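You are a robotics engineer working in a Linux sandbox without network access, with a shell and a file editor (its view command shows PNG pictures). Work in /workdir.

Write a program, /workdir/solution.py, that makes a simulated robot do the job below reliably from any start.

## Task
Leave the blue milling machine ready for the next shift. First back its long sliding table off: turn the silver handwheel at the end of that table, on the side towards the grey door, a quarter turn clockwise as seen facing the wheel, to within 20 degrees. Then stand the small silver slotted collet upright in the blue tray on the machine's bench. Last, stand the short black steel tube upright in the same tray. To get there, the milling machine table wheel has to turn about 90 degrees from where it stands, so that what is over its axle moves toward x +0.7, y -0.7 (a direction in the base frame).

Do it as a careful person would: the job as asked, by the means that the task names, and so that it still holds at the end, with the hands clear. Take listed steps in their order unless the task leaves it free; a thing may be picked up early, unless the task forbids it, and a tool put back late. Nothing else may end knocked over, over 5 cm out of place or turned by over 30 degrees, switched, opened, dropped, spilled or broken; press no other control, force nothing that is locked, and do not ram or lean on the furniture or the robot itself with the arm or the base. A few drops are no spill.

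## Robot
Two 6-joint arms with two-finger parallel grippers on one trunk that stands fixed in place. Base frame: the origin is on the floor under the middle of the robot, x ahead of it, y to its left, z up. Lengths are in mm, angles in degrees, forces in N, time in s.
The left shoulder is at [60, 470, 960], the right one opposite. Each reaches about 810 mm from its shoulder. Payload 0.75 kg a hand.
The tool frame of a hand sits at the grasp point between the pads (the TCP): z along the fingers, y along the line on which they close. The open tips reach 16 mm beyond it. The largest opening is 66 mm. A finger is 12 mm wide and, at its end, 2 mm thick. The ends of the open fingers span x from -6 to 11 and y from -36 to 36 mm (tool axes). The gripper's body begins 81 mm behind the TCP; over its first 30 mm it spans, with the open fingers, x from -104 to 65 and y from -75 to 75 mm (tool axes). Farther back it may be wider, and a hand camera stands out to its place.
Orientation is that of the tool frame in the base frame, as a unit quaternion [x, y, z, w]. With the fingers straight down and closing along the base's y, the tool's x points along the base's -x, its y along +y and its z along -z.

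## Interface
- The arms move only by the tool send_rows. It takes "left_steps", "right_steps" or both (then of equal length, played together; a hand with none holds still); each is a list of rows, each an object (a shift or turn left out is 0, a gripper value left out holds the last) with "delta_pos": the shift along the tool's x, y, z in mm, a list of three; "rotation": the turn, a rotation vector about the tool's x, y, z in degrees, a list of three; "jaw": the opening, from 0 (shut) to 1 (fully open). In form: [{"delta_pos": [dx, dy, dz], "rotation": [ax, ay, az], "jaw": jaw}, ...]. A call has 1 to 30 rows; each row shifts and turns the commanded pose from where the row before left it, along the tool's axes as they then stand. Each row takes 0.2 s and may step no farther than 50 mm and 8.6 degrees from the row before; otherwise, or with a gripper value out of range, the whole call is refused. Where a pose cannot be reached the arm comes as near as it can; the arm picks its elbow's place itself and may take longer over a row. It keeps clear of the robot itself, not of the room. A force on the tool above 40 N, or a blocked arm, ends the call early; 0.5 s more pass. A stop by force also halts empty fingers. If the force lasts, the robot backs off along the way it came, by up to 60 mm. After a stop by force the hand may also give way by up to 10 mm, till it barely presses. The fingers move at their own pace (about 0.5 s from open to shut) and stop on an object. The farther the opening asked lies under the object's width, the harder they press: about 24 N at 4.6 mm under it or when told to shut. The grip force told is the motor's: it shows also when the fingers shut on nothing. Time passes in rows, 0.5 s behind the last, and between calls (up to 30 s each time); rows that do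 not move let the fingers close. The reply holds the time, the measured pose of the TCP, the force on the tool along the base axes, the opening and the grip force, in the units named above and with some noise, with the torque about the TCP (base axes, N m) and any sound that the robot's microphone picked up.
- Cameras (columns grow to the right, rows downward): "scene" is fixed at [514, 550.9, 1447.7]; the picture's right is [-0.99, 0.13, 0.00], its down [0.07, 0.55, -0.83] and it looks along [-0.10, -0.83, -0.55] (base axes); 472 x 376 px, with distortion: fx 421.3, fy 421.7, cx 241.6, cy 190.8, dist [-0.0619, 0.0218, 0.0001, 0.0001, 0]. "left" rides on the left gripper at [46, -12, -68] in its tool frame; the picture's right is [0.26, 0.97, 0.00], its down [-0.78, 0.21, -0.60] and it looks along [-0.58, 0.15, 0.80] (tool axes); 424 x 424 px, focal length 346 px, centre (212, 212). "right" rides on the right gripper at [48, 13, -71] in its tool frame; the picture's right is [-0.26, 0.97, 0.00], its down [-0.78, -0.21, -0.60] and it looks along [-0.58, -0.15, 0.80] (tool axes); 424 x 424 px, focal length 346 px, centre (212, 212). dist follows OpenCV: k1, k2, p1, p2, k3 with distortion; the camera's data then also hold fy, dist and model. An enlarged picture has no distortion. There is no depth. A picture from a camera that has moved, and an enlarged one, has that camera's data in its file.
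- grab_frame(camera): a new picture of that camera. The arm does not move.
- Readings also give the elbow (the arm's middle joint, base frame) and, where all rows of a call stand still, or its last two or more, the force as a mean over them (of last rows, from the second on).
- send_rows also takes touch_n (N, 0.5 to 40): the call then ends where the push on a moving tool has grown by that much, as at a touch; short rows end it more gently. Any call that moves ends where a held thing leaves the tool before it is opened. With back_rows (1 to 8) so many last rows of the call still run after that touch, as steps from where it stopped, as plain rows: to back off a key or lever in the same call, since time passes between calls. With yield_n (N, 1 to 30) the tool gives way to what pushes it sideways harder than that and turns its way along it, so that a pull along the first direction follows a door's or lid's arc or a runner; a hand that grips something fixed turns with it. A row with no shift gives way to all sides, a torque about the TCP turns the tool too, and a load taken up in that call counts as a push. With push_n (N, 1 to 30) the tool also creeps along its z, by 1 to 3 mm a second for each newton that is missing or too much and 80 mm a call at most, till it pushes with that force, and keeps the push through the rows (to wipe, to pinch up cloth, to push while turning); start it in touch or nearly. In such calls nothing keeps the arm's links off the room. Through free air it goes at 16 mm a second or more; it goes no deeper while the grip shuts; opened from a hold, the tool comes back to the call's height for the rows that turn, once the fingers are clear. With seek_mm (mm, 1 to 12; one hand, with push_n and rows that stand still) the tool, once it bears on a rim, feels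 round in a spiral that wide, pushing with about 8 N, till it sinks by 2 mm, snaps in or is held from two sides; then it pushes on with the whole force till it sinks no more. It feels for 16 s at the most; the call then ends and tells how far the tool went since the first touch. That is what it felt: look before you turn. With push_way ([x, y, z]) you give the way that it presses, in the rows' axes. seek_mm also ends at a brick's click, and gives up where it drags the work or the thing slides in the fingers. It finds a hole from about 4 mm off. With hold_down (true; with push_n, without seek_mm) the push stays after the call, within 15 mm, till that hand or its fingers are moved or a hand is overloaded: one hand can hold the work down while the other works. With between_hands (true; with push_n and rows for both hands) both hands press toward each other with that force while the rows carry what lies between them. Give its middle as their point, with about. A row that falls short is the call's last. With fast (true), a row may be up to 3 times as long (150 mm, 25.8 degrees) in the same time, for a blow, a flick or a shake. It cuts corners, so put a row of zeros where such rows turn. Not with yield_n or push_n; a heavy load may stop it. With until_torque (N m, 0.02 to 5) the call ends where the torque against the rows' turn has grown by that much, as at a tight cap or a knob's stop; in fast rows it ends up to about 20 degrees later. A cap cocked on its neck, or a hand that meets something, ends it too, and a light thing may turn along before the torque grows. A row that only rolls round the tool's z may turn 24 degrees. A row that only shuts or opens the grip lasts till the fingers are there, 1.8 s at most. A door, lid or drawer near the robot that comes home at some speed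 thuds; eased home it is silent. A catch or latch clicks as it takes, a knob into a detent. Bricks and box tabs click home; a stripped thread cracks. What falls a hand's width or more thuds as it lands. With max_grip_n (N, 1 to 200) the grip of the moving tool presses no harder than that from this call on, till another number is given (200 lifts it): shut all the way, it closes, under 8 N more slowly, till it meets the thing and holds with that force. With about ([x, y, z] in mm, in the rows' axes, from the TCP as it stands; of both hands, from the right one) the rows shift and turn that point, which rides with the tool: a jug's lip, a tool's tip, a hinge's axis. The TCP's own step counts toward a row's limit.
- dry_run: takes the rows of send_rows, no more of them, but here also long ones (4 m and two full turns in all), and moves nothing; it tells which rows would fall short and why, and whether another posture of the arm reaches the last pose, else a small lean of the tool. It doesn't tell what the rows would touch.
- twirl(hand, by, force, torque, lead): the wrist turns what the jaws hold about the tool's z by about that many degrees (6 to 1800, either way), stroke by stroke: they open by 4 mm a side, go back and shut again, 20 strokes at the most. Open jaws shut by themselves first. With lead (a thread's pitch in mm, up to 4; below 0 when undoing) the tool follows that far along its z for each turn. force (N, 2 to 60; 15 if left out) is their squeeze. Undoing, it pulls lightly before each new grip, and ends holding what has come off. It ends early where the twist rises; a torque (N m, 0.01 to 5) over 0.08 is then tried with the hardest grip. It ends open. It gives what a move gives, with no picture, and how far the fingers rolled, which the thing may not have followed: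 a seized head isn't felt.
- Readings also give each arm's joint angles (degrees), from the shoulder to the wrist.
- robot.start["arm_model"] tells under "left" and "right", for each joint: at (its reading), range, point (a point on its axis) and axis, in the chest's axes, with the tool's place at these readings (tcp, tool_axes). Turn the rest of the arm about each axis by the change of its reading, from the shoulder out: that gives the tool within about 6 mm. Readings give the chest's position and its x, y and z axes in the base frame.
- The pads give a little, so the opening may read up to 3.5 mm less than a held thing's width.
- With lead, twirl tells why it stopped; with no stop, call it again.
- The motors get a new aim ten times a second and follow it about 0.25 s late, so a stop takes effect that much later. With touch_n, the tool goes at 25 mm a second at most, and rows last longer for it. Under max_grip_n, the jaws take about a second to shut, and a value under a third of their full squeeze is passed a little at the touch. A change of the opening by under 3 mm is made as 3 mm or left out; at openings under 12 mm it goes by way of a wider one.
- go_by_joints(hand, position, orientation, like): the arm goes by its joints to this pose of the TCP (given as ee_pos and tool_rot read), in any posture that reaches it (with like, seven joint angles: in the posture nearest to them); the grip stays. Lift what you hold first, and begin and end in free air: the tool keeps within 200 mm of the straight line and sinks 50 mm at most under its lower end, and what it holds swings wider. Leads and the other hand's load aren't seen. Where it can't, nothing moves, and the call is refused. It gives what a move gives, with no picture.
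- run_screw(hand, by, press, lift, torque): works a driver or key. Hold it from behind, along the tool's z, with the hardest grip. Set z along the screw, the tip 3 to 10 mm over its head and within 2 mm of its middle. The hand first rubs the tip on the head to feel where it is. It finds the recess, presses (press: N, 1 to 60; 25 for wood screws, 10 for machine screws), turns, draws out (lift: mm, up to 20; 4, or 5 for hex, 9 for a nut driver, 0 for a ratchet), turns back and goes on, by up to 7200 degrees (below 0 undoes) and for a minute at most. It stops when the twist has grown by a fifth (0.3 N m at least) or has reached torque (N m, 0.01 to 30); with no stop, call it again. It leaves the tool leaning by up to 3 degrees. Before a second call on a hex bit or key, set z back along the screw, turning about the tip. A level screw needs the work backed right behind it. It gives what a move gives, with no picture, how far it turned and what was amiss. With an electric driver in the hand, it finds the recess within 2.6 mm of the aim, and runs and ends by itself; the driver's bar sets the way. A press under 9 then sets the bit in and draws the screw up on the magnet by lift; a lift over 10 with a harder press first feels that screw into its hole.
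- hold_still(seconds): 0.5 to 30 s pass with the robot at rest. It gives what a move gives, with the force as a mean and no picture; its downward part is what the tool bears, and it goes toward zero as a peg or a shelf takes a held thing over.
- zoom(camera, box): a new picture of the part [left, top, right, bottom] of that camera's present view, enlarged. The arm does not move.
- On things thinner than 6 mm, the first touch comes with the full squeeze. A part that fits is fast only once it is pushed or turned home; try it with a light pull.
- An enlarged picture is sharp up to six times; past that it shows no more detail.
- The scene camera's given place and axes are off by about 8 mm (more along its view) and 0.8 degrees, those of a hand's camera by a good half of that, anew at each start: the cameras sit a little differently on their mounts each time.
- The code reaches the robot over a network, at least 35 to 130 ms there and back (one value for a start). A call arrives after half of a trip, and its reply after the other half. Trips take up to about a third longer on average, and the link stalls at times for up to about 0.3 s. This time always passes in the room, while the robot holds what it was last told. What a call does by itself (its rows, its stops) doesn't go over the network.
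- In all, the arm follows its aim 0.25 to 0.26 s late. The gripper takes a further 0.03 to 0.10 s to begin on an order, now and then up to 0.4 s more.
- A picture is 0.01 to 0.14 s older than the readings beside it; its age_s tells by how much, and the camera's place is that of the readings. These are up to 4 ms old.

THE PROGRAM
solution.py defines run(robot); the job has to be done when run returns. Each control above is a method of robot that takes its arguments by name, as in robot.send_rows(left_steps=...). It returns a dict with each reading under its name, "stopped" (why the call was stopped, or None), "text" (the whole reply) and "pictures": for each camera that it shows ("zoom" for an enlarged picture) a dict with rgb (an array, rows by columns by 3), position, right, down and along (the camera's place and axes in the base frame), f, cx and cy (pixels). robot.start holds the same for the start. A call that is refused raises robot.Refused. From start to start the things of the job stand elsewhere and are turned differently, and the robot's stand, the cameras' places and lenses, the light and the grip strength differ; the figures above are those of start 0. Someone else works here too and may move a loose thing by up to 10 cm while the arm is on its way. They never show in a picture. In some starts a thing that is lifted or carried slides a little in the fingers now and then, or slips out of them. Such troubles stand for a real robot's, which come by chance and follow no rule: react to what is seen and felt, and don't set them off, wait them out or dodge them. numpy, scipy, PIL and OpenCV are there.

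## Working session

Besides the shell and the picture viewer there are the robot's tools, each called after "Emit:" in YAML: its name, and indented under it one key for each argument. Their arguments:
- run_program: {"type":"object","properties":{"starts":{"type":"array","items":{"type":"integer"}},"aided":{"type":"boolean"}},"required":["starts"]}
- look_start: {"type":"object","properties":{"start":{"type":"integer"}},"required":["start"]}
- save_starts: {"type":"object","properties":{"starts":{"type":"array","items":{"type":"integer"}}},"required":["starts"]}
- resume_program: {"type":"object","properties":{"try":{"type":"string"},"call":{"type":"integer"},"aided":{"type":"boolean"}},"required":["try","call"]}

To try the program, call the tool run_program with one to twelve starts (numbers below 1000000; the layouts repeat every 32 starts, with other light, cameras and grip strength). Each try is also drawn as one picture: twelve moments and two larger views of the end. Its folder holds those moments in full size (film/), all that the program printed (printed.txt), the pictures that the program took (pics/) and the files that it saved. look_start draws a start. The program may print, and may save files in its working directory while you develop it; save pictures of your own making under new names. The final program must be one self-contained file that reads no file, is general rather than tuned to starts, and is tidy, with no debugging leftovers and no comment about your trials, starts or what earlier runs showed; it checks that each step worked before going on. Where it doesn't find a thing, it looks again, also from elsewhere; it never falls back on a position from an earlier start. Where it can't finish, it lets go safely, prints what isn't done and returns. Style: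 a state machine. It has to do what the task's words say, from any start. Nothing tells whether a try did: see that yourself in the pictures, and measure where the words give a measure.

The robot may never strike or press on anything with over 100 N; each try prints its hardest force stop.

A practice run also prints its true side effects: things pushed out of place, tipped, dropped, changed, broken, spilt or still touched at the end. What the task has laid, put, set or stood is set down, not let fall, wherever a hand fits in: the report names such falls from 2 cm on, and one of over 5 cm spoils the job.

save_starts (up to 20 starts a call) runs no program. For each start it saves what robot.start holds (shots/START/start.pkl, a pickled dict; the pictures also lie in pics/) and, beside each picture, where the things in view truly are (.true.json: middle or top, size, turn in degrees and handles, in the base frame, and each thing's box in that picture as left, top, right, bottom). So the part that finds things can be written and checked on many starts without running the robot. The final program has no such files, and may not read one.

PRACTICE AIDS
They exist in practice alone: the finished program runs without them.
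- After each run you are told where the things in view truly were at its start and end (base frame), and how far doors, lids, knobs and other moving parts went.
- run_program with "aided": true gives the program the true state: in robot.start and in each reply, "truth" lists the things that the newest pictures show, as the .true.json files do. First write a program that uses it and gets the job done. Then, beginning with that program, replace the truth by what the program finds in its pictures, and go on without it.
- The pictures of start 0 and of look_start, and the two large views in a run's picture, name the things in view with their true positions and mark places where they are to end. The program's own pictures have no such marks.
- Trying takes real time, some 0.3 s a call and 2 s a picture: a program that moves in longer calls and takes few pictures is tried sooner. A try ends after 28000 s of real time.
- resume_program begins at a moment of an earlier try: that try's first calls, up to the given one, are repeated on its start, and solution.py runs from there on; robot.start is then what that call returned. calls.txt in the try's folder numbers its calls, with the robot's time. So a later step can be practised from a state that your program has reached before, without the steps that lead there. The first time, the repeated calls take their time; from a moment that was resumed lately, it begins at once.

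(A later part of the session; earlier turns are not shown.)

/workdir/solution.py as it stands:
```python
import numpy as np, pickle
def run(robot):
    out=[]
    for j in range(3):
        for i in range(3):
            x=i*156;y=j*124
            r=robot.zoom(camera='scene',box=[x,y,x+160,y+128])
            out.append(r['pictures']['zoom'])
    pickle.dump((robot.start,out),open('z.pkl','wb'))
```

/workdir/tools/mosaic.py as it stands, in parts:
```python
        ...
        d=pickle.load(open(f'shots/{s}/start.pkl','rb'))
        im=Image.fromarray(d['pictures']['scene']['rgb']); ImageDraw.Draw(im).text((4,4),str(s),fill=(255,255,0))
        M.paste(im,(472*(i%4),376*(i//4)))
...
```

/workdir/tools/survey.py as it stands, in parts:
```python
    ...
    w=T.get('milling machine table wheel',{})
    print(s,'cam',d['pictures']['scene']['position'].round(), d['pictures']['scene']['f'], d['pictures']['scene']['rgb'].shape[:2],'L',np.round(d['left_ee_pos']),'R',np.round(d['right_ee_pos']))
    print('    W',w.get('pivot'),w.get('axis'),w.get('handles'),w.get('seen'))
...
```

Emit:
run_program:
  starts: [16,35,15,6,9,2]
  aided: true

```text
start 16: the program ran to its end; ended at 1 s after 9 calls; force stops 0; side effects: none; picture: runs/006_start16/film.png
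truly, at the start (base frame, mm): milling machine table wheel middle [807.0, -152.0, 1046.0], turned to -0.0 degrees (shut -7200.0, open 7200.0); collet middle [323.0, -48.0, 867.0], turned -64.0 degrees; out tray top [632.0, -114.0, 855.0], turned -70.0 degrees; steel spacer middle [416.0, -89.0, 880.0], turned -107.0 degrees; dispatch tray middle [632.0, -114.0, 871.0], turned -70.0 degrees
truly, at the end (base frame, mm): milling machine table wheel middle [807.0, -152.0, 1046.0], turned to -0.0 degrees (shut -7200.0, open 7200.0); collet middle [323.0, -48.0, 867.0], turned -64.0 degrees; out tray top [632.0, -114.0, 855.0], turned -70.0 degrees; steel spacer middle [416.0, -89.0, 880.0], turned -107.0 degrees; dispatch tray middle [632.0, -114.0, 871.0], turned -70.0 degrees
truly, parts that move: milling machine table wheel turns from -7200 (shut) to 7200 (open) degrees: -0 at the start, -0 to -0 on the way, -0 at the end

start 35: the program ran to its end; ended at 1 s after 9 calls; force stops 0; side effects: none; picture: runs/006_start35/film.png
truly, at the start (base frame, mm): milling machine table wheel middle [807.0, -152.0, 1046.0], turned to -0.0 degrees (shut -7200.0, open 7200.0); collet middle [345.0, -156.0, 867.0], turned 43.0 degrees; out tray top [607.0, -118.0, 854.0], turned -173.0 degrees; steel spacer middle [339.0, -12.0, 880.0], turned -82.0 degrees; dispatch tray middle [607.0, -118.0, 870.0], turned -173.0 degrees
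truly, at the end (base frame, mm): milling machine table wheel middle [807.0, -152.0, 1046.0], turned to -0.0 degrees (shut -7200.0, open 7200.0); collet middle [345.0, -156.0, 867.0], turned 43.0 degrees; out tray top [607.0, -118.0, 854.0], turned -173.0 degrees; steel spacer middle [339.0, -12.0, 880.0], turned -82.0 degrees; dispatch tray middle [607.0, -118.0, 870.0], turned -173.0 degrees
truly, parts that move: milling machine table wheel turns from -7200 (shut) to 7200 (open) degrees: -0 at the start, -0 to -0 on the way, -0 at the end

start 15: the program ran to its end; ended at 1 s after 9 calls; force stops 0; side effects: none; picture: runs/006_start15/film.png
truly, at the start (base frame, mm): milling machine table wheel middle [676.0, -395.0, 1046.0], turned to -0.0 degrees (shut -7200.0, open 7200.0); collet middle [376.0, -85.0, 867.0], turned 127.0 degrees; out tray top [523.0, -227.0, 855.0], turned -51.0 degrees; steel spacer middle [447.0, 48.0, 880.0], turned 131.0 degrees; dispatch tray middle [523.0, -227.0, 871.0], turned -51.0 degrees
truly, at the end (base frame, mm): milling machine table wheel middle [676.0, -395.0, 1046.0], turned to -0.0 degrees (shut -7200.0, open 7200.0); collet middle [376.0, -85.0, 867.0], turned 127.0 degrees; out tray top [523.0, -227.0, 855.0], turned -51.0 degrees; steel spacer middle [447.0, 48.0, 880.0], turned 131.0 degrees; dispatch tray middle [523.0, -227.0, 871.0], turned -51.0 degrees
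truly, parts that move: milling machine table wheel turns from -7200 (shut) to 7200 (open) degrees: -0 at the start, -0 to -0 on the way, -0 at the end

start 6: the program ran to its end; ended at 1 s after 9 calls; force stops 0; side effects: none; picture: runs/006_start6/film.png
truly, at the start (base frame, mm): milling machine table wheel middle [676.0, -395.0, 1046.0], turned to -0.0 degrees (shut -7200.0, open 7200.0); collet middle [443.0, 34.0, 867.0], turned 135.0 degrees; out tray top [513.0, -240.0, 855.0], turned 130.0 degrees; steel spacer middle [448.0, -21.0, 880.0], turned 140.0 degrees
truly, at the end (base frame, mm): milling machine table wheel middle [676.0, -395.0, 1046.0], turned to -0.0 degrees (shut -7200.0, open 7200.0); collet middle [443.0, 34.0, 867.0], turned 135.0 degrees; out tray top [513.0, -240.0, 855.0], turned 130.0 degrees; steel spacer middle [448.0, -21.0, 880.0], turned 140.0 degrees
truly, parts that move: milling machine table wheel turns from -7200 (shut) to 7200 (open) degrees: -0 at the start, -0 to -0 on the way, -0 at the end

start 9: the program ran to its end; ended at 0 s after 9 calls; force stops 0; side effects: none; picture: runs/006_start9/film.png
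truly, at the start (base frame, mm): milling machine table wheel middle [807.0, -152.0, 1046.0], turned to -0.0 degrees (shut -7200.0, open 7200.0); collet middle [379.0, -128.0, 867.0], turned 77.0 degrees; out tray top [611.0, -129.0, 855.0], turned 18.0 degrees; steel spacer middle [373.0, -17.0, 880.0], turned 88.0 degrees; dispatch tray middle [611.0, -129.0, 871.0], turned 18.0 degrees
truly, at the end (base frame, mm): milling machine table wheel middle [807.0, -152.0, 1046.0], turned to -0.0 degrees (shut -7200.0, open 7200.0); collet middle [379.0, -128.0, 867.0], turned 77.0 degrees; out tray top [611.0, -129.0, 855.0], turned 18.0 degrees; steel spacer middle [373.0, -17.0, 880.0], turned 88.0 degrees; dispatch tray middle [611.0, -129.0, 871.0], turned 18.0 degrees
truly, parts that move: milling machine table wheel turns from -7200 (shut) to 7200 (open) degrees: -0 at the start, -0 to -0 on the way, -0 at the end

start 2: the program ran to its end; ended at 1 s after 9 calls; force stops 0; side effects: none; picture: runs/006_start2/film.png
truly, at the start (base frame, mm): milling machine table wheel middle [807.0, -152.0, 1046.0], turned to -0.0 degrees (shut -7200.0, open 7200.0); collet middle [381.0, -126.0, 867.0], turned 51.0 degrees; out tray top [674.0, -76.0, 854.0], turned 32.0 degrees; steel spacer middle [447.0, -103.0, 880.0], turned -137.0 degrees; dispatch tray middle [674.0, -76.0, 870.0], turned 32.0 degrees
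truly, at the end (base frame, mm): milling machine table wheel middle [807.0, -152.0, 1046.0], turned to -0.0 degrees (shut -7200.0, open 7200.0); collet middle [381.0, -126.0, 867.0], turned 51.0 degrees; out tray top [674.0, -76.0, 854.0], turned 32.0 degrees; steel spacer middle [447.0, -103.0, 880.0], turned -137.0 degrees; dispatch tray middle [674.0, -76.0, 870.0], turned 32.0 degrees
truly, parts that move: milling machine table wheel turns from -7200 (shut) to 7200 (open) degrees: -0 at the start, -0 to -0 on the way, -0 at the end
```

```bash
ls /workdir/runs
```

```text
002_start1
004_start3
004_start4
004_start7
005_start3
005_start4
006_start15
006_start16
006_start2
006_start35
006_start6
006_start9
```

```bash
cd /workdir; cat > tools/lib.py <<'E'
import numpy as np, pickle, json, cv2
from scipy.spatial.transform import Rotation as Rot
def truth(s):
    T={}
    for c in ['scene','left','right']:
        for t in json.load(open(f'/workdir/shots/{s}/pics/000_{c}.true.json'))['things']: T.setdefault(t['name'],t)
    return T
def mframe(w):
    a=np.array(w['axis'],float);a/=np.linalg.norm(a); x=np.cross(a,[0,0,1.]); o=np.array(w['pivot'],float);o[2]=0
    return np.c_[x,a,[0,0,1.]],o
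def Rcam(p):
    R=np.c_[p['right'],p['down'],p['along']]; u,_,v=np.linalg.svd(R); return u@v
E
cat > tools/stitch.py <<'E'
from lib import *
for s in (16,35,15,6,9,2):
    st,zs=pickle.load(open(f'../runs/006_start{s}/z.pkl','rb'))
    p=st['pictures']['scene']; K=3; f=p['f']*K; cx=(p['cx'])*K; cy=(p['cy'])*K
    W,H=472*K,376*K; out=np.zeros((H,W,3),np.uint8)
    for z in zs:
        k=f/z['f']; M=np.array([[k,0,cx-k*z['cx']],[0,k,cy-k*z['cy']]])
        w=cv2.warpAffine(z['rgb'],M,(W,H),flags=cv2.INTER_CUBIC,borderMode=cv2.BORDER_REPLICATE); m=cv2.warpAffine(np.ones(z['rgb'].shape[:2],np.uint8),M,(W,H),flags=cv2.INTER_NEAREST)
        out[m>0]=w[m>0]
    w=[t for t in st['truth'] if 'wheel' in t['name']][0]; Rm,o=mframe(w)
    pickle.dump(dict(rgb=out,f=f,cx=cx,cy=cy,R=Rm.T@Rcam(p),t=Rm.T@(p['position']-o),truth=st['truth'],Rm=Rm,o=o),open(f'../view/big{s}.pkl','wb'))
    g=out.copy()
    for x in range(0,W,100):
        for y in range(0,H,100): cv2.drawMarker(g,(x,y),(0,255,0),cv2.MARKER_CROSS,5)
        cv2.putText(g,str(x),(x+2,12),0,.4,(255,255,0))
    for y in range(0,H,100): cv2.putText(g,str(y),(2,y-2),0,.4,(255,255,0))
    cv2.imwrite(f'../view/big{s}.png',g[...,::-1])
E
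cd tools; python3 stitch.py
```

```text
(no output)
```

View /workdir/view/big35.png

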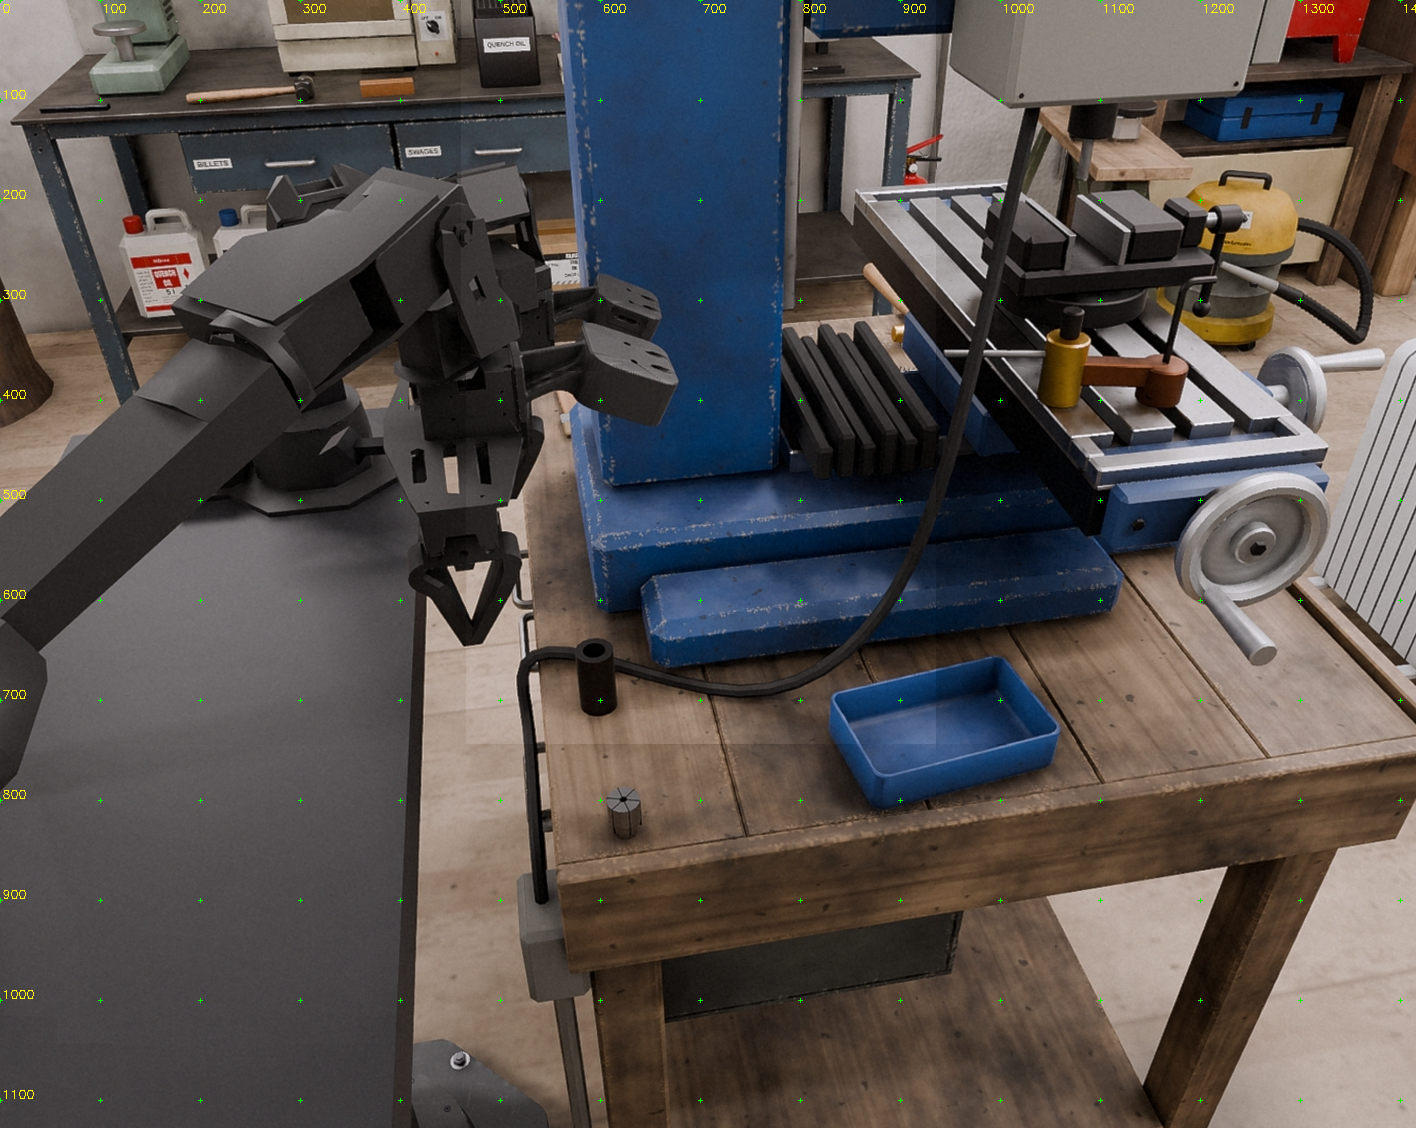

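View /workdir/view/big9.png

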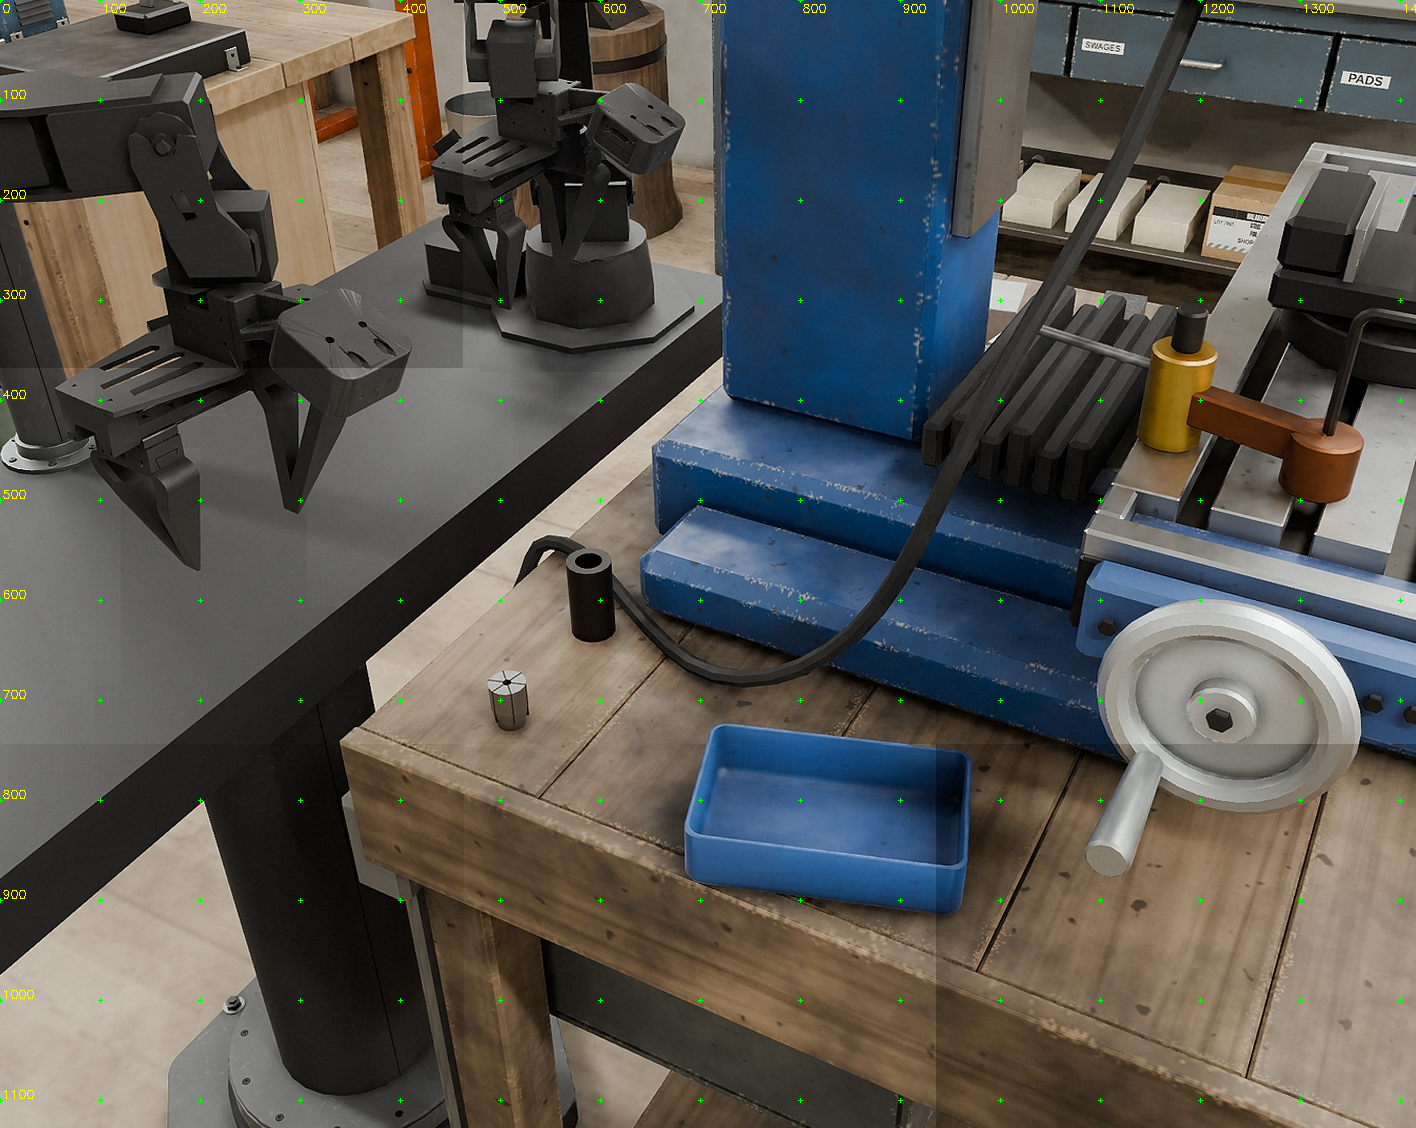

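View /workdir/view/big6.png

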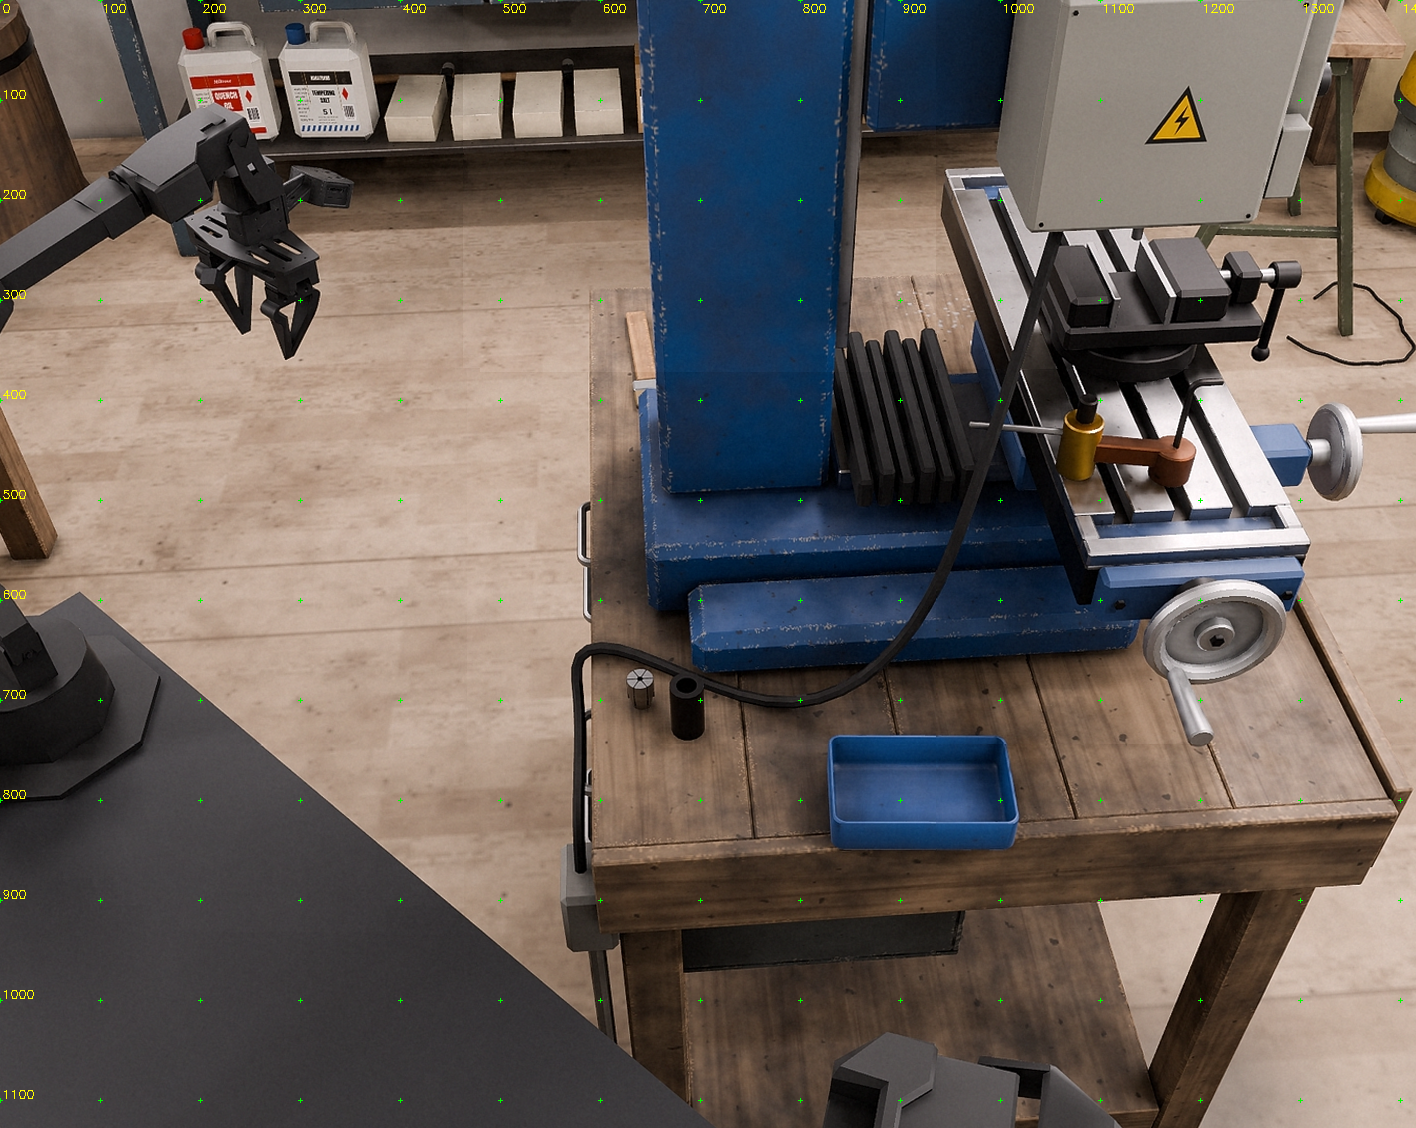

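View /workdir/view/big2.png

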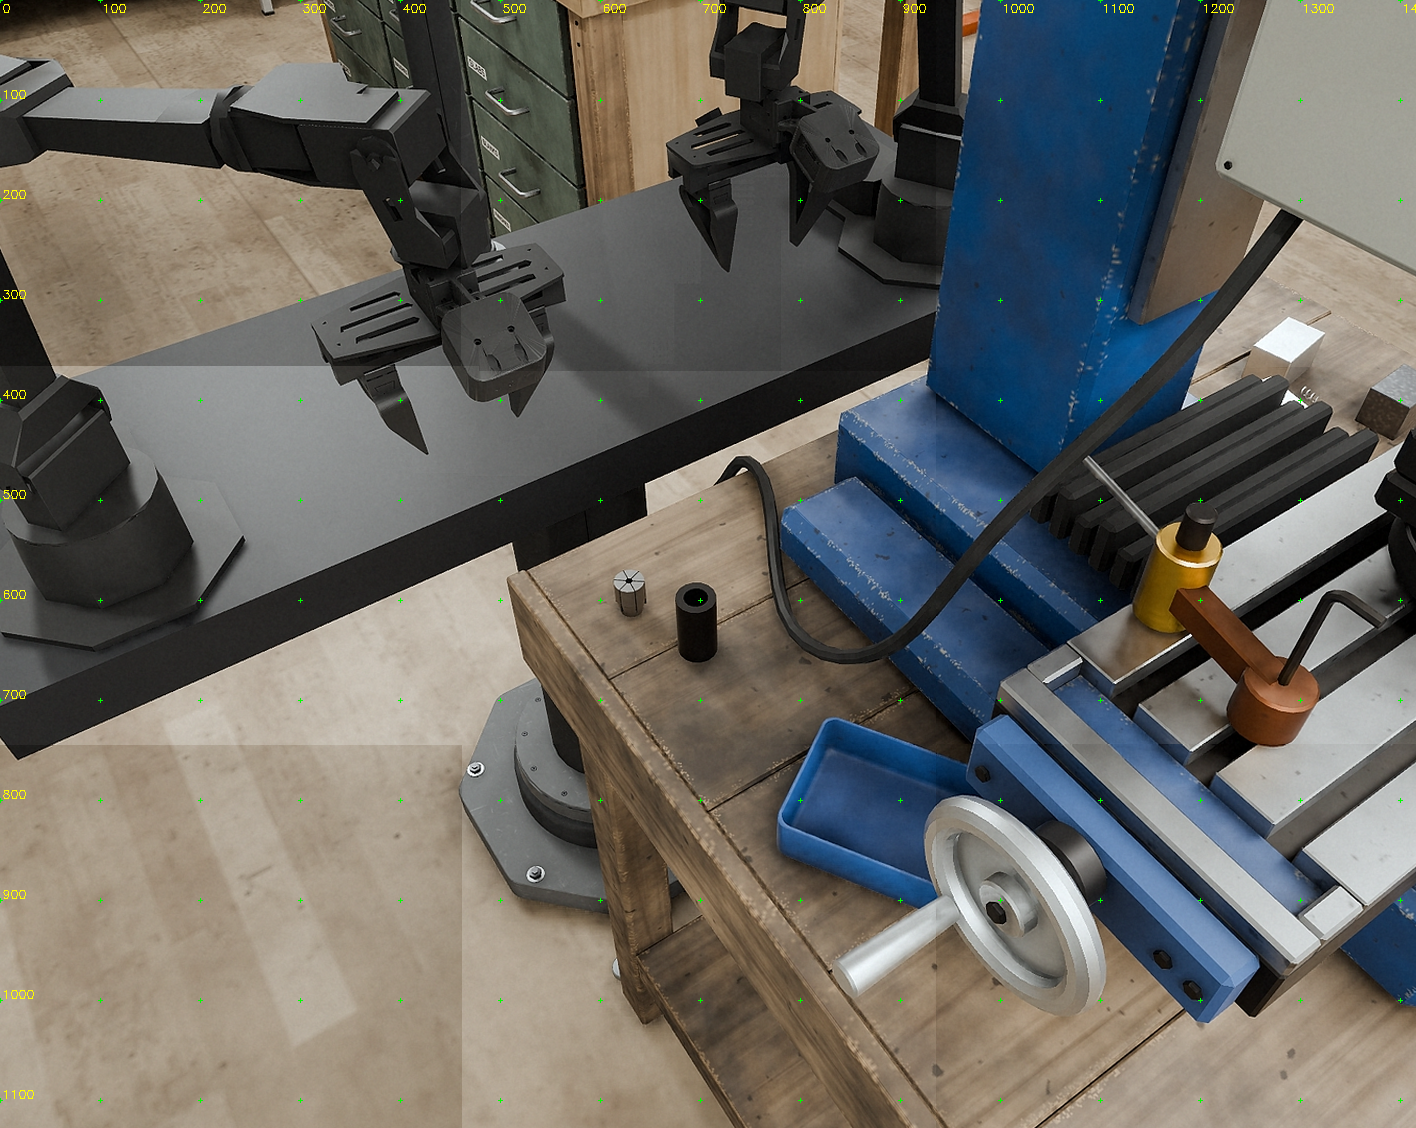

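```bash
cd /workdir/tools; cat > ba.py <<'E'
from lib import *
from scipy.optimize import least_squares
V={s:pickle.load(open(f'../view/big{s}.pkl','rb')) for s in (35,9,6,2)}
obs={
'benchcorner':{35:(558,876),9:(341,741),6:(592,862),2:(508,580)},
'groove1':{35:(747,835),9:(541,797),6:(753,837),2:(610,678)},
'groove2':{35:(928,808),2:(712,806)},
'groove3':{35:(1104,782),9:(978,971),6:(1076,818)},
'groove4':{35:(1270,757),9:(1250,1078),6:(1235,807)},
'hex':{35:(1258,548),9:(1218,720),6:(1217,641),2:(995,912)},
'handle_end':{35:(1264,655),9:(1107,857),6:(1201,739),2:(846,977)},
'table--':{35:(1098,473),9:(1083,532),6:(1087,557),2:(1000,674)},
'table+-':{35:(1327,447),6:(1309,545),2:(1299,962)},
'table-+':{35:(856,190),9:(1310,143),6:(945,170)},
'tablebot--':{35:(1090,533),6:(1086,603)},
'bracketTL':{35:(1113,484),9:(1097,562),6:(1099,568),2:(1003,715)},
'bracketTR':{6:(1298,558),2:(1256,960)},
'boltL':{35:(1137,525),9:(1106,627),6:(1120,605),2:(982,773)},
'boltR':{9:(1372,703),2:(1162,958)},
'colL':{35:(613,486),9:(728,397),6:(669,491),2:(928,387)},
'colR':{35:(773,471),9:(913,438),6:(824,486)},
'basetop':{35:(598,540),9:(658,442),6:(652,545),2:(842,413)},
'foot_tb':{35:(655,575),9:(698,506),6:(699,585),2:(856,478)},
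'foot_tf':{35:(662,620),9:(653,549),6:(703,628),2:(792,508)},
'foot_bf':{35:(668,667),9:(648,607),6:(707,672),2:(785,557)},
'foot_bfr':{35:(1112,610),6:(1130,647)},
'cabLF':{35:(1010,107),6:(1038,231),2:(1220,176)},
'cabRF':{35:(1245,92),6:(1257,221)},
'cabLB':{35:(950,64),6:(1000,165)},
'rod':{35:(946,353),9:(1040,328),6:(971,425),2:(1086,458)},
'gold':{35:(1072,312),9:(1192,312),6:(1088,400),2:(1201,512)},
'wheel2':{35:(1293,387),6:(1340,450)},
}
known={'collet':{35:(623,799),9:(507,682),6:(640,678),2:(629,580)},'steel spacer':{35:(594,651),9:(589,560),6:(686,685),2:(696,597)}}
def cam(s,x):
    i=list(V).index(s); v=V[s]; return Rot.from_rotvec(x[6*i:6*i+3]).as_matrix()@v['R'], v['t']+x[6*i+3:6*i+6]
def pr(s,x,P):
    R,t=cam(s,x); v=V[s]; d=(P-t)@R; return np.stack([v['cx']+v['f']*d[...,0]/d[...,2],v['cy']+v['f']*d[...,1]/d[...,2]],-1)
def res(x):
    r=[]
    for k,(n,o) in enumerate(obs.items()):
        P=x[24+3*k:27+3*k]
        for s,uv in o.items(): r+=list((pr(s,x,P)-uv)/1.5)
        if n=='hex': r+=[P[0]/.5,(P[2]-1050)/.5]
        if n.startswith('groove'): r+=[(P[2]-850)/1]
    for n,o in known.items():
        for s,uv in o.items():
            t=[t for t in V[s]['truth'] if t['name']==n][0]; P=np.array(t['centre']);P[2]=t['foot_top_z'][1]
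            r+=list((pr(s,x,V[s]['Rm'].T@(P-V[s]['o']))-uv)/1.)
    for i in range(4): r+=list(x[6*i:6*i+3]/.01)+list(x[6*i+3:6*i+6]/8)
    return np.array(r)
x0=np.r_[np.zeros(24),np.tile([-200,100,950.],len(obs))]
x=least_squares(res,x0,x_scale='jac').x; x=least_squares(res,x,loss='soft_l1',x_scale='jac').x
for k,(n,o) in enumerate(obs.items()):
    P=x[24+3*k:27+3*k]; print(n,P.round(1),[round(float(np.linalg.norm(pr(s,x,P)-uv)),1) for s,uv in o.items()])
for i in range(4): print(np.degrees(x[6*i:6*i+3]).round(2),x[6*i+3:6*i+6].round(1))
cab={35:[(1031,107),(1010,220),(985,320),(962,420),(935,510),(905,580),(870,635),(820,675),(760,690),(700,686),(640,670),(570,654),(535,657),(524,680)],
9:[(1230,-110),(1190,0),(1140,130),(1085,240),(1030,325),(975,430),(930,520),(885,595),(830,650),(780,674),(735,678),(690,660),(645,620),(570,546),(540,545),(522,585)],
6:[(1055,232),(1030,330),(1000,420),(975,500),(940,580),(900,645),(850,685),(795,702),(740,692),(680,670),(620,652),(588,652),(578,680)],
2:[(1295,212),(1230,300),(1160,390),(1085,448),(1010,520),(950,585),(905,635),(855,655),(810,645),(783,605),(772,540),(765,490),(745,463),(722,482)]}
def dense(p): p=np.array(p,float); return np.concatenate([np.linspace(a,b,60) for a,b in zip(p,p[1:])])
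R,t=cam(35,x);v=V[35]
for uv in cab[35]:
    d=R@[(uv[0]-v['cx'])/v['f'],(uv[1]-v['cy'])/v['f'],1]; P=t+np.arange(500,1300)[:,None]*d
    e=sum(np.linalg.norm(pr(s,x,P)[:,None]-dense(cab[s])[None],axis=2).min(1) for s in (9,6,2)); i=e.argmin(); print('cable',P[i].round(),e[i].round(1))
for s in V:
    V[s]['R'],V[s]['t']=cam(s,x)
pickle.dump(V,open('../view/V.pkl','wb'))
E
python3 ba.py
```

```text
benchcorner [-518.4  -46.   850.8] [5.8, 0.8, 0.4, 2.1]
groove1 [-375.3  -27.7  849.5] [0.2, 1.9, 1.5, 0.9]
groove2 [-232.   -25.4  849.9] [2.8, 1.7]
groove3 [-86.5 -28.6 849.9] [0.1, 0.3, 0.4]
groove4 [ 58.4 -27.9 849.8] [0.5, 0.6, 1.2]
hex [  -0.    -8.2 1050.1] [0.6, 0.5, 1.2, 0.8]
handle_end [ -26.   -76.3 1012.5] [1.3, 0.5, 0.3, 0.6]
table-- [ -90.5   72.5 1076.8] [1.9, 0.4, 1.3, 7.1]
table+- [ 100.6   74.7 1075.4] [0.8, 1.2, 0.4]
table-+ [ -91.5  723.7 1081.6] [1.3, 0.0, 1.3]
tablebot-- [ -80.1   78.7 1015.3] [1.1, 1.3]
bracketTL [ -78.9   66.4 1066.1] [2.7, 1.6, 2.2, 2.4]
bracketTR [  88.5   64.  1069.3] [0.8, 0.4]
boltL [ -65.3   43.6 1044.8] [0.5, 0.3, 1.1, 0.4]
boltR [  59.9   43.7 1044.8] [0.5, 0.5]
colL [-432.6  333.6  945.1] [1.2, 1.3, 1.1, 0.4]
colR [-276.4  328.1  949.4] [2.1, 2.9, 1.4]
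basetop [-453.3  257.5  937.5] [0.5, 0.8, 4.1, 1.7]
foot_tb [-407.3  237.6  905.2] [1.6, 0.7, 1.4, 0.6]
foot_tf [-408.6  172.5  905.2] [0.8, 0.3, 3.7, 1.9]
foot_bf [-406.5  163.   859.3] [0.7, 3.1, 1.1, 6.3]
foot_bfr [ 16.2 170.3 854.6] [0.4, 0.4]
cabLF [-139.7  204.1 1307.2] [1.3, 3.6, 0.3]
cabRF [  39.3  202.1 1309.2] [1.6, 1.8]
cabLB [-150.   300.1 1314.7] [2.2, 2.5]
rod [-166.2  203.6 1117.4] [1.6, 9.9, 2.1, 1.3]
gold [ -75.7  181.4 1155.9] [0.4, 0.4, 0.5, 0.3]
wheel2 [ 221.4  274.7 1013. ] [2.7, 3.4]
[-0.35  0.23  0.79] [ 1.2  7.5 -4.9]
[-0.58  0.03  0.4 ] [ 7.2 -5.5  1.1]
[0.74 0.08 0.13] [-9.2 -2.8 -0.4]
[-0.24  0.5  -0.28] [-1.1 -3.4 -1.8]
cable [-113.  228. 1299.] 20.7
cable [-126.  209. 1223.] 6.5
cable [-148.  180. 1156.] 3.0
cable [-170.  147. 1089.] 2.1
cable [-191.  128. 1020.] 3.2
cable [-214.  117.  961.] 4.6
cable [-245.  104.  918.] 11.2
cable [-288.   98.  887.] 16.9
cable [-332.  125.  853.] 3.7
cable [-382.  142.  852.] 5.0
cable [-431.  167.  857.] 2.5
cable [-490.  194.  863.] 2.5
cable [-521.  201.  858.] 5.1
cable [-533.  193.  840.] 4.8
```

```bash
cd /workdir/tools; cat > g.py <<'E'
from lib import *
V=pickle.load(open('../view/V.pkl','rb'))
def tool(s):
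    st,_=pickle.load(open(f'../runs/006_start{s}/z.pkl','rb')); v=V[s]
    R=v['Rm'].T@Rot.from_quat(st['right_tool_rot']).as_matrix(); p=v['Rm'].T@(np.array(st['right_ee_pos'])-v['o']); return R,p
def bp(s,uv,y,ax=1):
    v=V[s];R,p=tool(s); d=R.T@v['R']@[(uv[0]-v['cx'])/v['f'],(uv[1]-v['cy'])/v['f'],1]; o=R.T@(v['t']-p); return (o+d*(y-o[ax])/d[ax]).round()
for n,uv,y in [('tip',(470,643),-34),('fw',(410,575),-55),('fw',(521,570),-55),('rail',(420,512),-75),('rail',(498,512),-75),('railc',(385,440),0),('railc',(545,430),0),('cam',(678,380),-21),('cam',(655,423),-21),('cam',(590,335),-21),('cam',(580,395),-21),('wrist',(447,230),-30),('motor',(425,440),-20),('motor',(520,432),-20),('motor',(425,378),-20)]:
    print(n,bp(35,uv,y))
for s,uv in [(9,(198,570)),(9,(292,513)),(2,(427,454)),(2,(517,416))]: print(s,bp(s,uv,-34),bp(s,uv,34))
def pl(s,uv,z):
    v=V[s]; d=v['R']@[(uv[0]-v['cx'])/v['f'],(uv[1]-v['cy'])/v['f'],1]; return (v['Rm']@(v['t']+d*(z-v['t'][2])/d[2])+v['o']).round()
print(pl(6,(80,593),833),pl(6,(700,1115),833),pl(2,(0,690),833),pl(2,(940,310),833),pl(35,(410,700),833))
im=np.hstack([cv2.resize(V[35]['rgb'][150:680,300:720],None,fx=1.5,fy=1.5),cv2.resize(V[9]['rgb'][60:590,20:440],None,fx=1.5,fy=1.5)])
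cv2.imwrite('../view/t.png',((im/255.)**.6*255)[...,::-1])
E
python3 g.py
```

```text
tip [  5. -34.  15.]
fw [ 26. -55. -47.]
fw [-27. -55. -43.]
rail [ 13. -75. -94.]
rail [-20. -75. -90.]
railc [ 32.   0. -91.]
railc [-46.   0. -89.]
cam [-112.  -21. -121.]
cam [-100.  -21.  -99.]
cam [ -71.  -21. -148.]
cam [ -64.  -21. -117.]
wrist [ -13.  -30. -204.]
motor [  11.  -20. -100.]
motor [ -34.  -20. -100.]
motor [   7.  -20. -132.]
9 [  6. -34.  21.] [94. 34. 92.]
9 [-70. -34. -37.] [ 5. 34. 24.]
2 [ -1. -34.  13.] [252.  34. 226.]
2 [-178.  -34. -138.] [ 1. 34. 12.]
[174. 597. 833.] [ 178. -279.  833.] [ 158. -587.  833.] [173. 393. 833.] [177.  43. 833.][ WARN:0@0.731] global loadsave.cpp:1063 imwrite_ Unsupported depth image for selected encoder is fallbacked to CV_8U.
```

View /workdir/view/t.png

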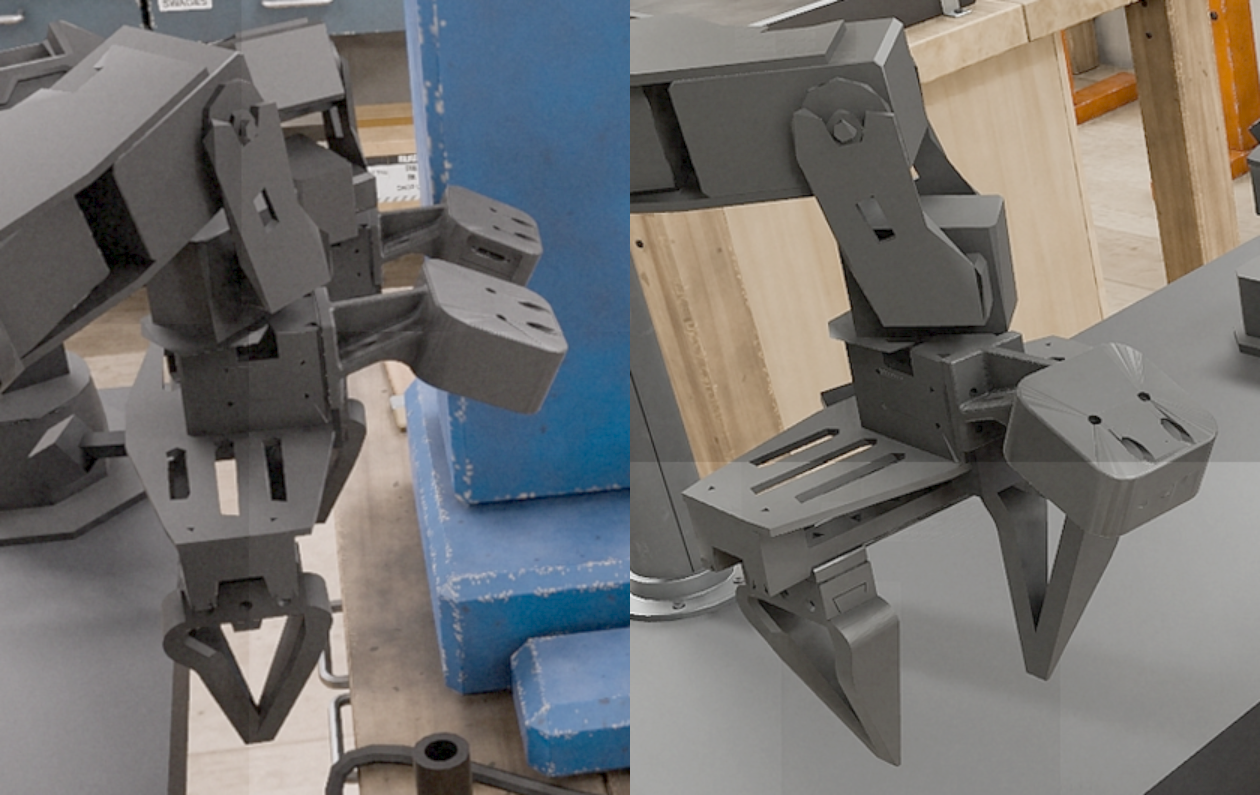

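```bash
mkdir -p /workdir/dev; cd /workdir; cat > dev/exp_common.py <<'E'
import numpy as np, pickle
from scipy.spatial.transform import Rotation as Rot
LOG=[]
def tool_axes(az,pitch):
    a,p=np.radians([az,pitch]); h=np.array([np.cos(a),np.sin(a),0]); z=h*np.sin(p)-np.array([0,0,1.])*np.cos(p)
    y=np.array([-h[1],h[0],0]); return np.c_[np.cross(y,z),y,z]
class Arm:
    def __init__(s,robot,side):
        s.robot=robot;s.side=side;s.read(robot.start);s.cp,s.cR=s.p.copy(),s.R.copy()
        s.sh=np.array([60,470 if side=='left' else -470,960.])
    def read(s,r):
        s.r=r;s.p=np.array(r[s.side+'_ee_pos']);s.R=Rot.from_quat(r[s.side+'_tool_rot']).as_matrix()
    def az(s,p): return np.degrees(np.arctan2(p[1]-s.sh[1],p[0]-s.sh[0]))
    def rows(s,rows,tag='',**k):
        r=s.robot.send_rows(**{s.side+'_steps':rows},**k); s.read(r); LOG.append((tag,s.side,s.cp.copy(),s.cR.copy(),r))
        print(tag,'t',r['time'],'err',(s.p-s.cp).round(1),np.degrees(Rot.from_matrix(s.R@s.cR.T).as_rotvec()).round(1),'F',r[s.side+'_ft_force'],'j',r[s.side+'_joint angles'],r[s.side+'_opening'],r[s.side+'_grasp_force'],r['stopped'],list(r.get('pictures',{})))
        return r
    def go(s,p,R=None,tag='',step=25,turn=6,tail=0,jaw=None,**k):
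        p=np.array(p,float); R=s.cR if R is None else R
        rv=Rot.from_matrix(s.cR.T@R).as_rotvec(); n=int(max(1,np.ceil(np.linalg.norm(p-s.cp)/step),np.ceil(np.degrees(np.linalg.norm(rv))/turn)))
        n=min(n,30-tail); rows=[]
        for i in range(n):
            Ri=s.cR@Rot.from_rotvec(rv*i/n).as_matrix()
            rows.append(dict(delta_pos=(Ri.T@(p-s.cp)/n).tolist(),rotation=np.degrees(rv/n).tolist()))
        rows+=[{'delta_pos':[0,0,0]} for _ in range(tail)]
        if jaw is not None: rows[0]['jaw']=jaw
        s.cp,s.cR=p,R
        return s.rows(rows,tag,**k)
    def pic(s,tag,box=None,cam=None):
        cam=cam or s.side
        r=s.robot.zoom(camera=cam,box=box) if box else s.robot.grab_frame(camera=cam)
        LOG.append((tag,s.side,s.p.copy(),s.R.copy(),r)); return r
def mframe(st):
    w=[t for t in st['truth'] if 'wheel' in t['name']][0]
    a=np.array(w['axis'],float);a/=np.linalg.norm(a); x=np.cross(a,[0,0,1.]); o=np.array(w['pivot'],float);o[2]=0
    return np.c_[x,a,[0,0,1.]],o
E
cat > dev/e1.py <<'E'
def run(robot):
    Rm,o=mframe(robot.start); M=lambda x,y,z:o+Rm@[x,y,z]
    a=Arm(robot,'right')
    for i in range(3): r=a.rows([{'delta_pos':[0,0,0]}]*3,'still')
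    print(r['text'])
    a.go([330,-520,1080],tool_axes(-10,10),'floor')
    for j in (1,.75,.5,.25,0):
        a.rows([{'jaw':j}]*4,'jaw'); r=a.pic('jaw%g'%j)
        if j in (1,.5):
            a.pic('jawz',[0,120,212,332]); a.pic('jawz',[212,60,424,272])
    print(r['text'])
    a.rows([{'jaw':1}]*4,'jaw')
    for (x,y,z,pitch,da) in [(-400,-30,1080,0,0),(-400,-30,1080,20,0),(-400,-30,1080,40,0),(-330,-30,980,40,0),(-330,-30,980,15,0),(-330,-30,980,15,25),(-330,-30,980,15,-25),(-260,-20,960,45,0),(-260,-20,960,30,0),(-330,-30,1080,30,0),(-400,-30,1080,0,0),(-250,-200,1100,50,0),(-200,-150,1060,60,0)]:
        p=M(x,y,z); a.go(p,tool_axes(a.az(p)+da,pitch),'view',tail=2); a.pic('v')
    pickle.dump((robot.start,LOG),open('log.pkl','wb'))
E
cat dev/exp_common.py dev/e1.py > solution.py
```

```text
(no output)
```

Emit:
run_program:
  starts: [9]
  aided: true

```text
start 9: the program ran to its end; ended at 45 s after 45 calls; force stops 0; side effects: none; picture: runs/007_start9/film.png
truly, at the start (base frame, mm): milling machine table wheel middle [807.0, -152.0, 1046.0], turned to -0.0 degrees (shut -7200.0, open 7200.0); collet middle [379.0, -128.0, 867.0], turned 77.0 degrees; out tray top [611.0, -129.0, 855.0], turned 18.0 degrees; steel spacer middle [373.0, -17.0, 880.0], turned 88.0 degrees; dispatch tray middle [611.0, -129.0, 871.0], turned 18.0 degrees
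truly, at the end (base frame, mm): milling machine table wheel middle [807.0, -152.0, 1046.0], turned to -0.0 degrees (shut -7200.0, open 7200.0); out tray top [611.0, -129.0, 855.0], turned 18.0 degrees; steel spacer middle [373.0, -17.0, 880.0], turned 88.0 degrees; dispatch tray middle [611.0, -129.0, 871.0], turned 18.0 degrees
truly, parts that move: milling machine table wheel turns from -7200 (shut) to 7200 (open) degrees: -0 at the start, -0 to -0 on the way, -0 at the end; mill drawer unit chucks drawer slides from 0 (shut) to 257 (open) mm: 0 at the start, 0 to 0 on the way, 0 at the end
1 None []
jaw t 7.6 err [ 0.6  0.1 -3.8] [0.7 1.  0.1] F [10.2, -0.3, 4.5] j [-11.0, -21.7, 0.0, 109.3, 0.7, 83.5, -1.1] 66.0 0.1 None []
jaw t 9.2 err [ 0.6  0.2 -3.9] [0.7 0.8 0. ] F [11.1, -1.6, 6.7] j [-11.0, -21.7, 0.0, 109.3, 0.7, 83.4, -1.1] 49.9 0.0 None []
jaw t 10.8 err [ 0.6  0.2 -4.1] [0.7 0.7 0. ] F [11.6, -1.6, 5.7] j [-11.0, -21.8, 0.0, 109.4, 0.8, 83.4, -1.1] 33.0 0.0 None []
jaw t 12.5 err [ 0.7 -0.1 -4.1] [0.7 0.7 0.1] F [11.5, -0.9, 6.2] j [-11.1, -21.8, 0.0, 109.5, 0.8, 83.3, -1.2] 16.9 0.0 None []
jaw t 14.1 err [ 0.5 -0.3 -4.2] [0.6 0.7 0.1] F [6.4, -2.8, 0.1] j [-11.1, -21.8, 0.0, 109.5, 0.7, 83.2, -1.2] 0.0 25.5 None []
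taken
jaw t 15.9 err [ 0.5 -0.5 -4.1] [0.6 0.7 0.1] F [6.7, -2.4, 1.0] j [-11.0, -21.9, 0.0, 109.5, 0.6, 83.2, -1.2] 66.0 0.0 None []
view t 19.7 err [-0.1 -1.3  1.1] [ 0.2 -0.2 -0.4] F [-18.0, -14.4, -12.1] j [39.5, 20.1, 0.0, 58.5, 0.0, 101.2, 0.2] 66.0 0.1 None []
view t 21.5 err [  3.4   1.7 -11.2] [-1.2  1.4 -0.2] F [16.5, 13.4, 7.6] j [39.6, 7.1, 0.0, 81.3, -0.2, 73.4, 0.2] 66.0 0.0 None []
view t 23.3 err [ 2.3  2.2 -9.7] [-1.1  1.1  0.2] F [14.0, 10.7, 5.4] j [39.7, -4.5, 0.0, 101.6, -0.1, 44.5, -0.1] 66.0 0.1 None []
view t 25.3 err [-3.7 -0.9  2.4] [-0.1  0.2  0. ] F [-7.3, -5.1, 1.6] j [34.8, 8.1, 0.0, 104.0, -0.1, 28.1, 0.1] 66.0 0.1 None []
view t 27.2 err [-2.2 -0.3  2.2] [0.1 0.1 0.3] F [-17.6, -10.7, -5.1] j [34.7, 20.4, 0.0, 78.2, 0.1, 66.4, -0.2] 66.0 0.0 None []
view t 29.3 err [-1.4  0.   1.7] [ 0.1 -0.2  0. ] F [-13.9, -7.6, -3.1] j [32.0, 21.5, 0.0, 76.8, 7.4, 68.4, -29.5] 66.0 0.0 None []
view t 32.1 err [-0.7 -2.   1.6] [ 0.1  0.2 -0.1] F [-13.5, -10.4, -2.4] j [37.1, 21.6, 0.0, 76.5, -7.2, 68.8, 29.5] 66.0 0.0 None []
view t 34.5 err [-0.1  1.9 -8.3] [-0.6  1.2 -0.2] F [10.3, 8.1, 2.6] j [31.7, 21.1, 0.0, 93.0, -0.7, 22.3, 1.0] 66.0 0.0 None []
view t 36.0 err [-2.1 -0.1  1.7] [ 0.  -0.1 -0.1] F [-18.4, -9.6, -3.7] j [31.6, 25.1, 0.0, 78.7, -0.1, 46.1, 0.2] 66.0 0.0 None []
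view t 38.2 err [  1.8   0.4 -19.1] [-1.2  1.8 -0.5] F [3.0, 0.8, -7.2] j [34.6, 11.6, 0.0, 79.2, -0.1, 61.4, 0.4] 66.0 0.0 None []
view t 40.4 err [-0.6 -1.5  2.2] [ 0.1 -0.3 -0.4] F [-16.2, -14.4, -12.7] j [39.6, 20.0, 0.0, 58.5, -0.1, 101.3, 0.2] 66.0 0.0 None []
view t 43.4 err [  2.9   3.2 -13.1] [-0.3  1.8  0.2] F [16.6, 4.9, 3.7] j [13.8, 2.3, 0.0, 94.8, 0.0, 34.8, 0.2] 66.0 0.0 None []
view t 45.2 err [-2.2 -2.9  1.5] [ 0.1  0.6 -0.5] F [-11.3, -4.3, 0.5] j [17.0, 10.3, 0.0, 95.5, -0.5, 14.9, 0.8] 66.0 0.0 None []
```

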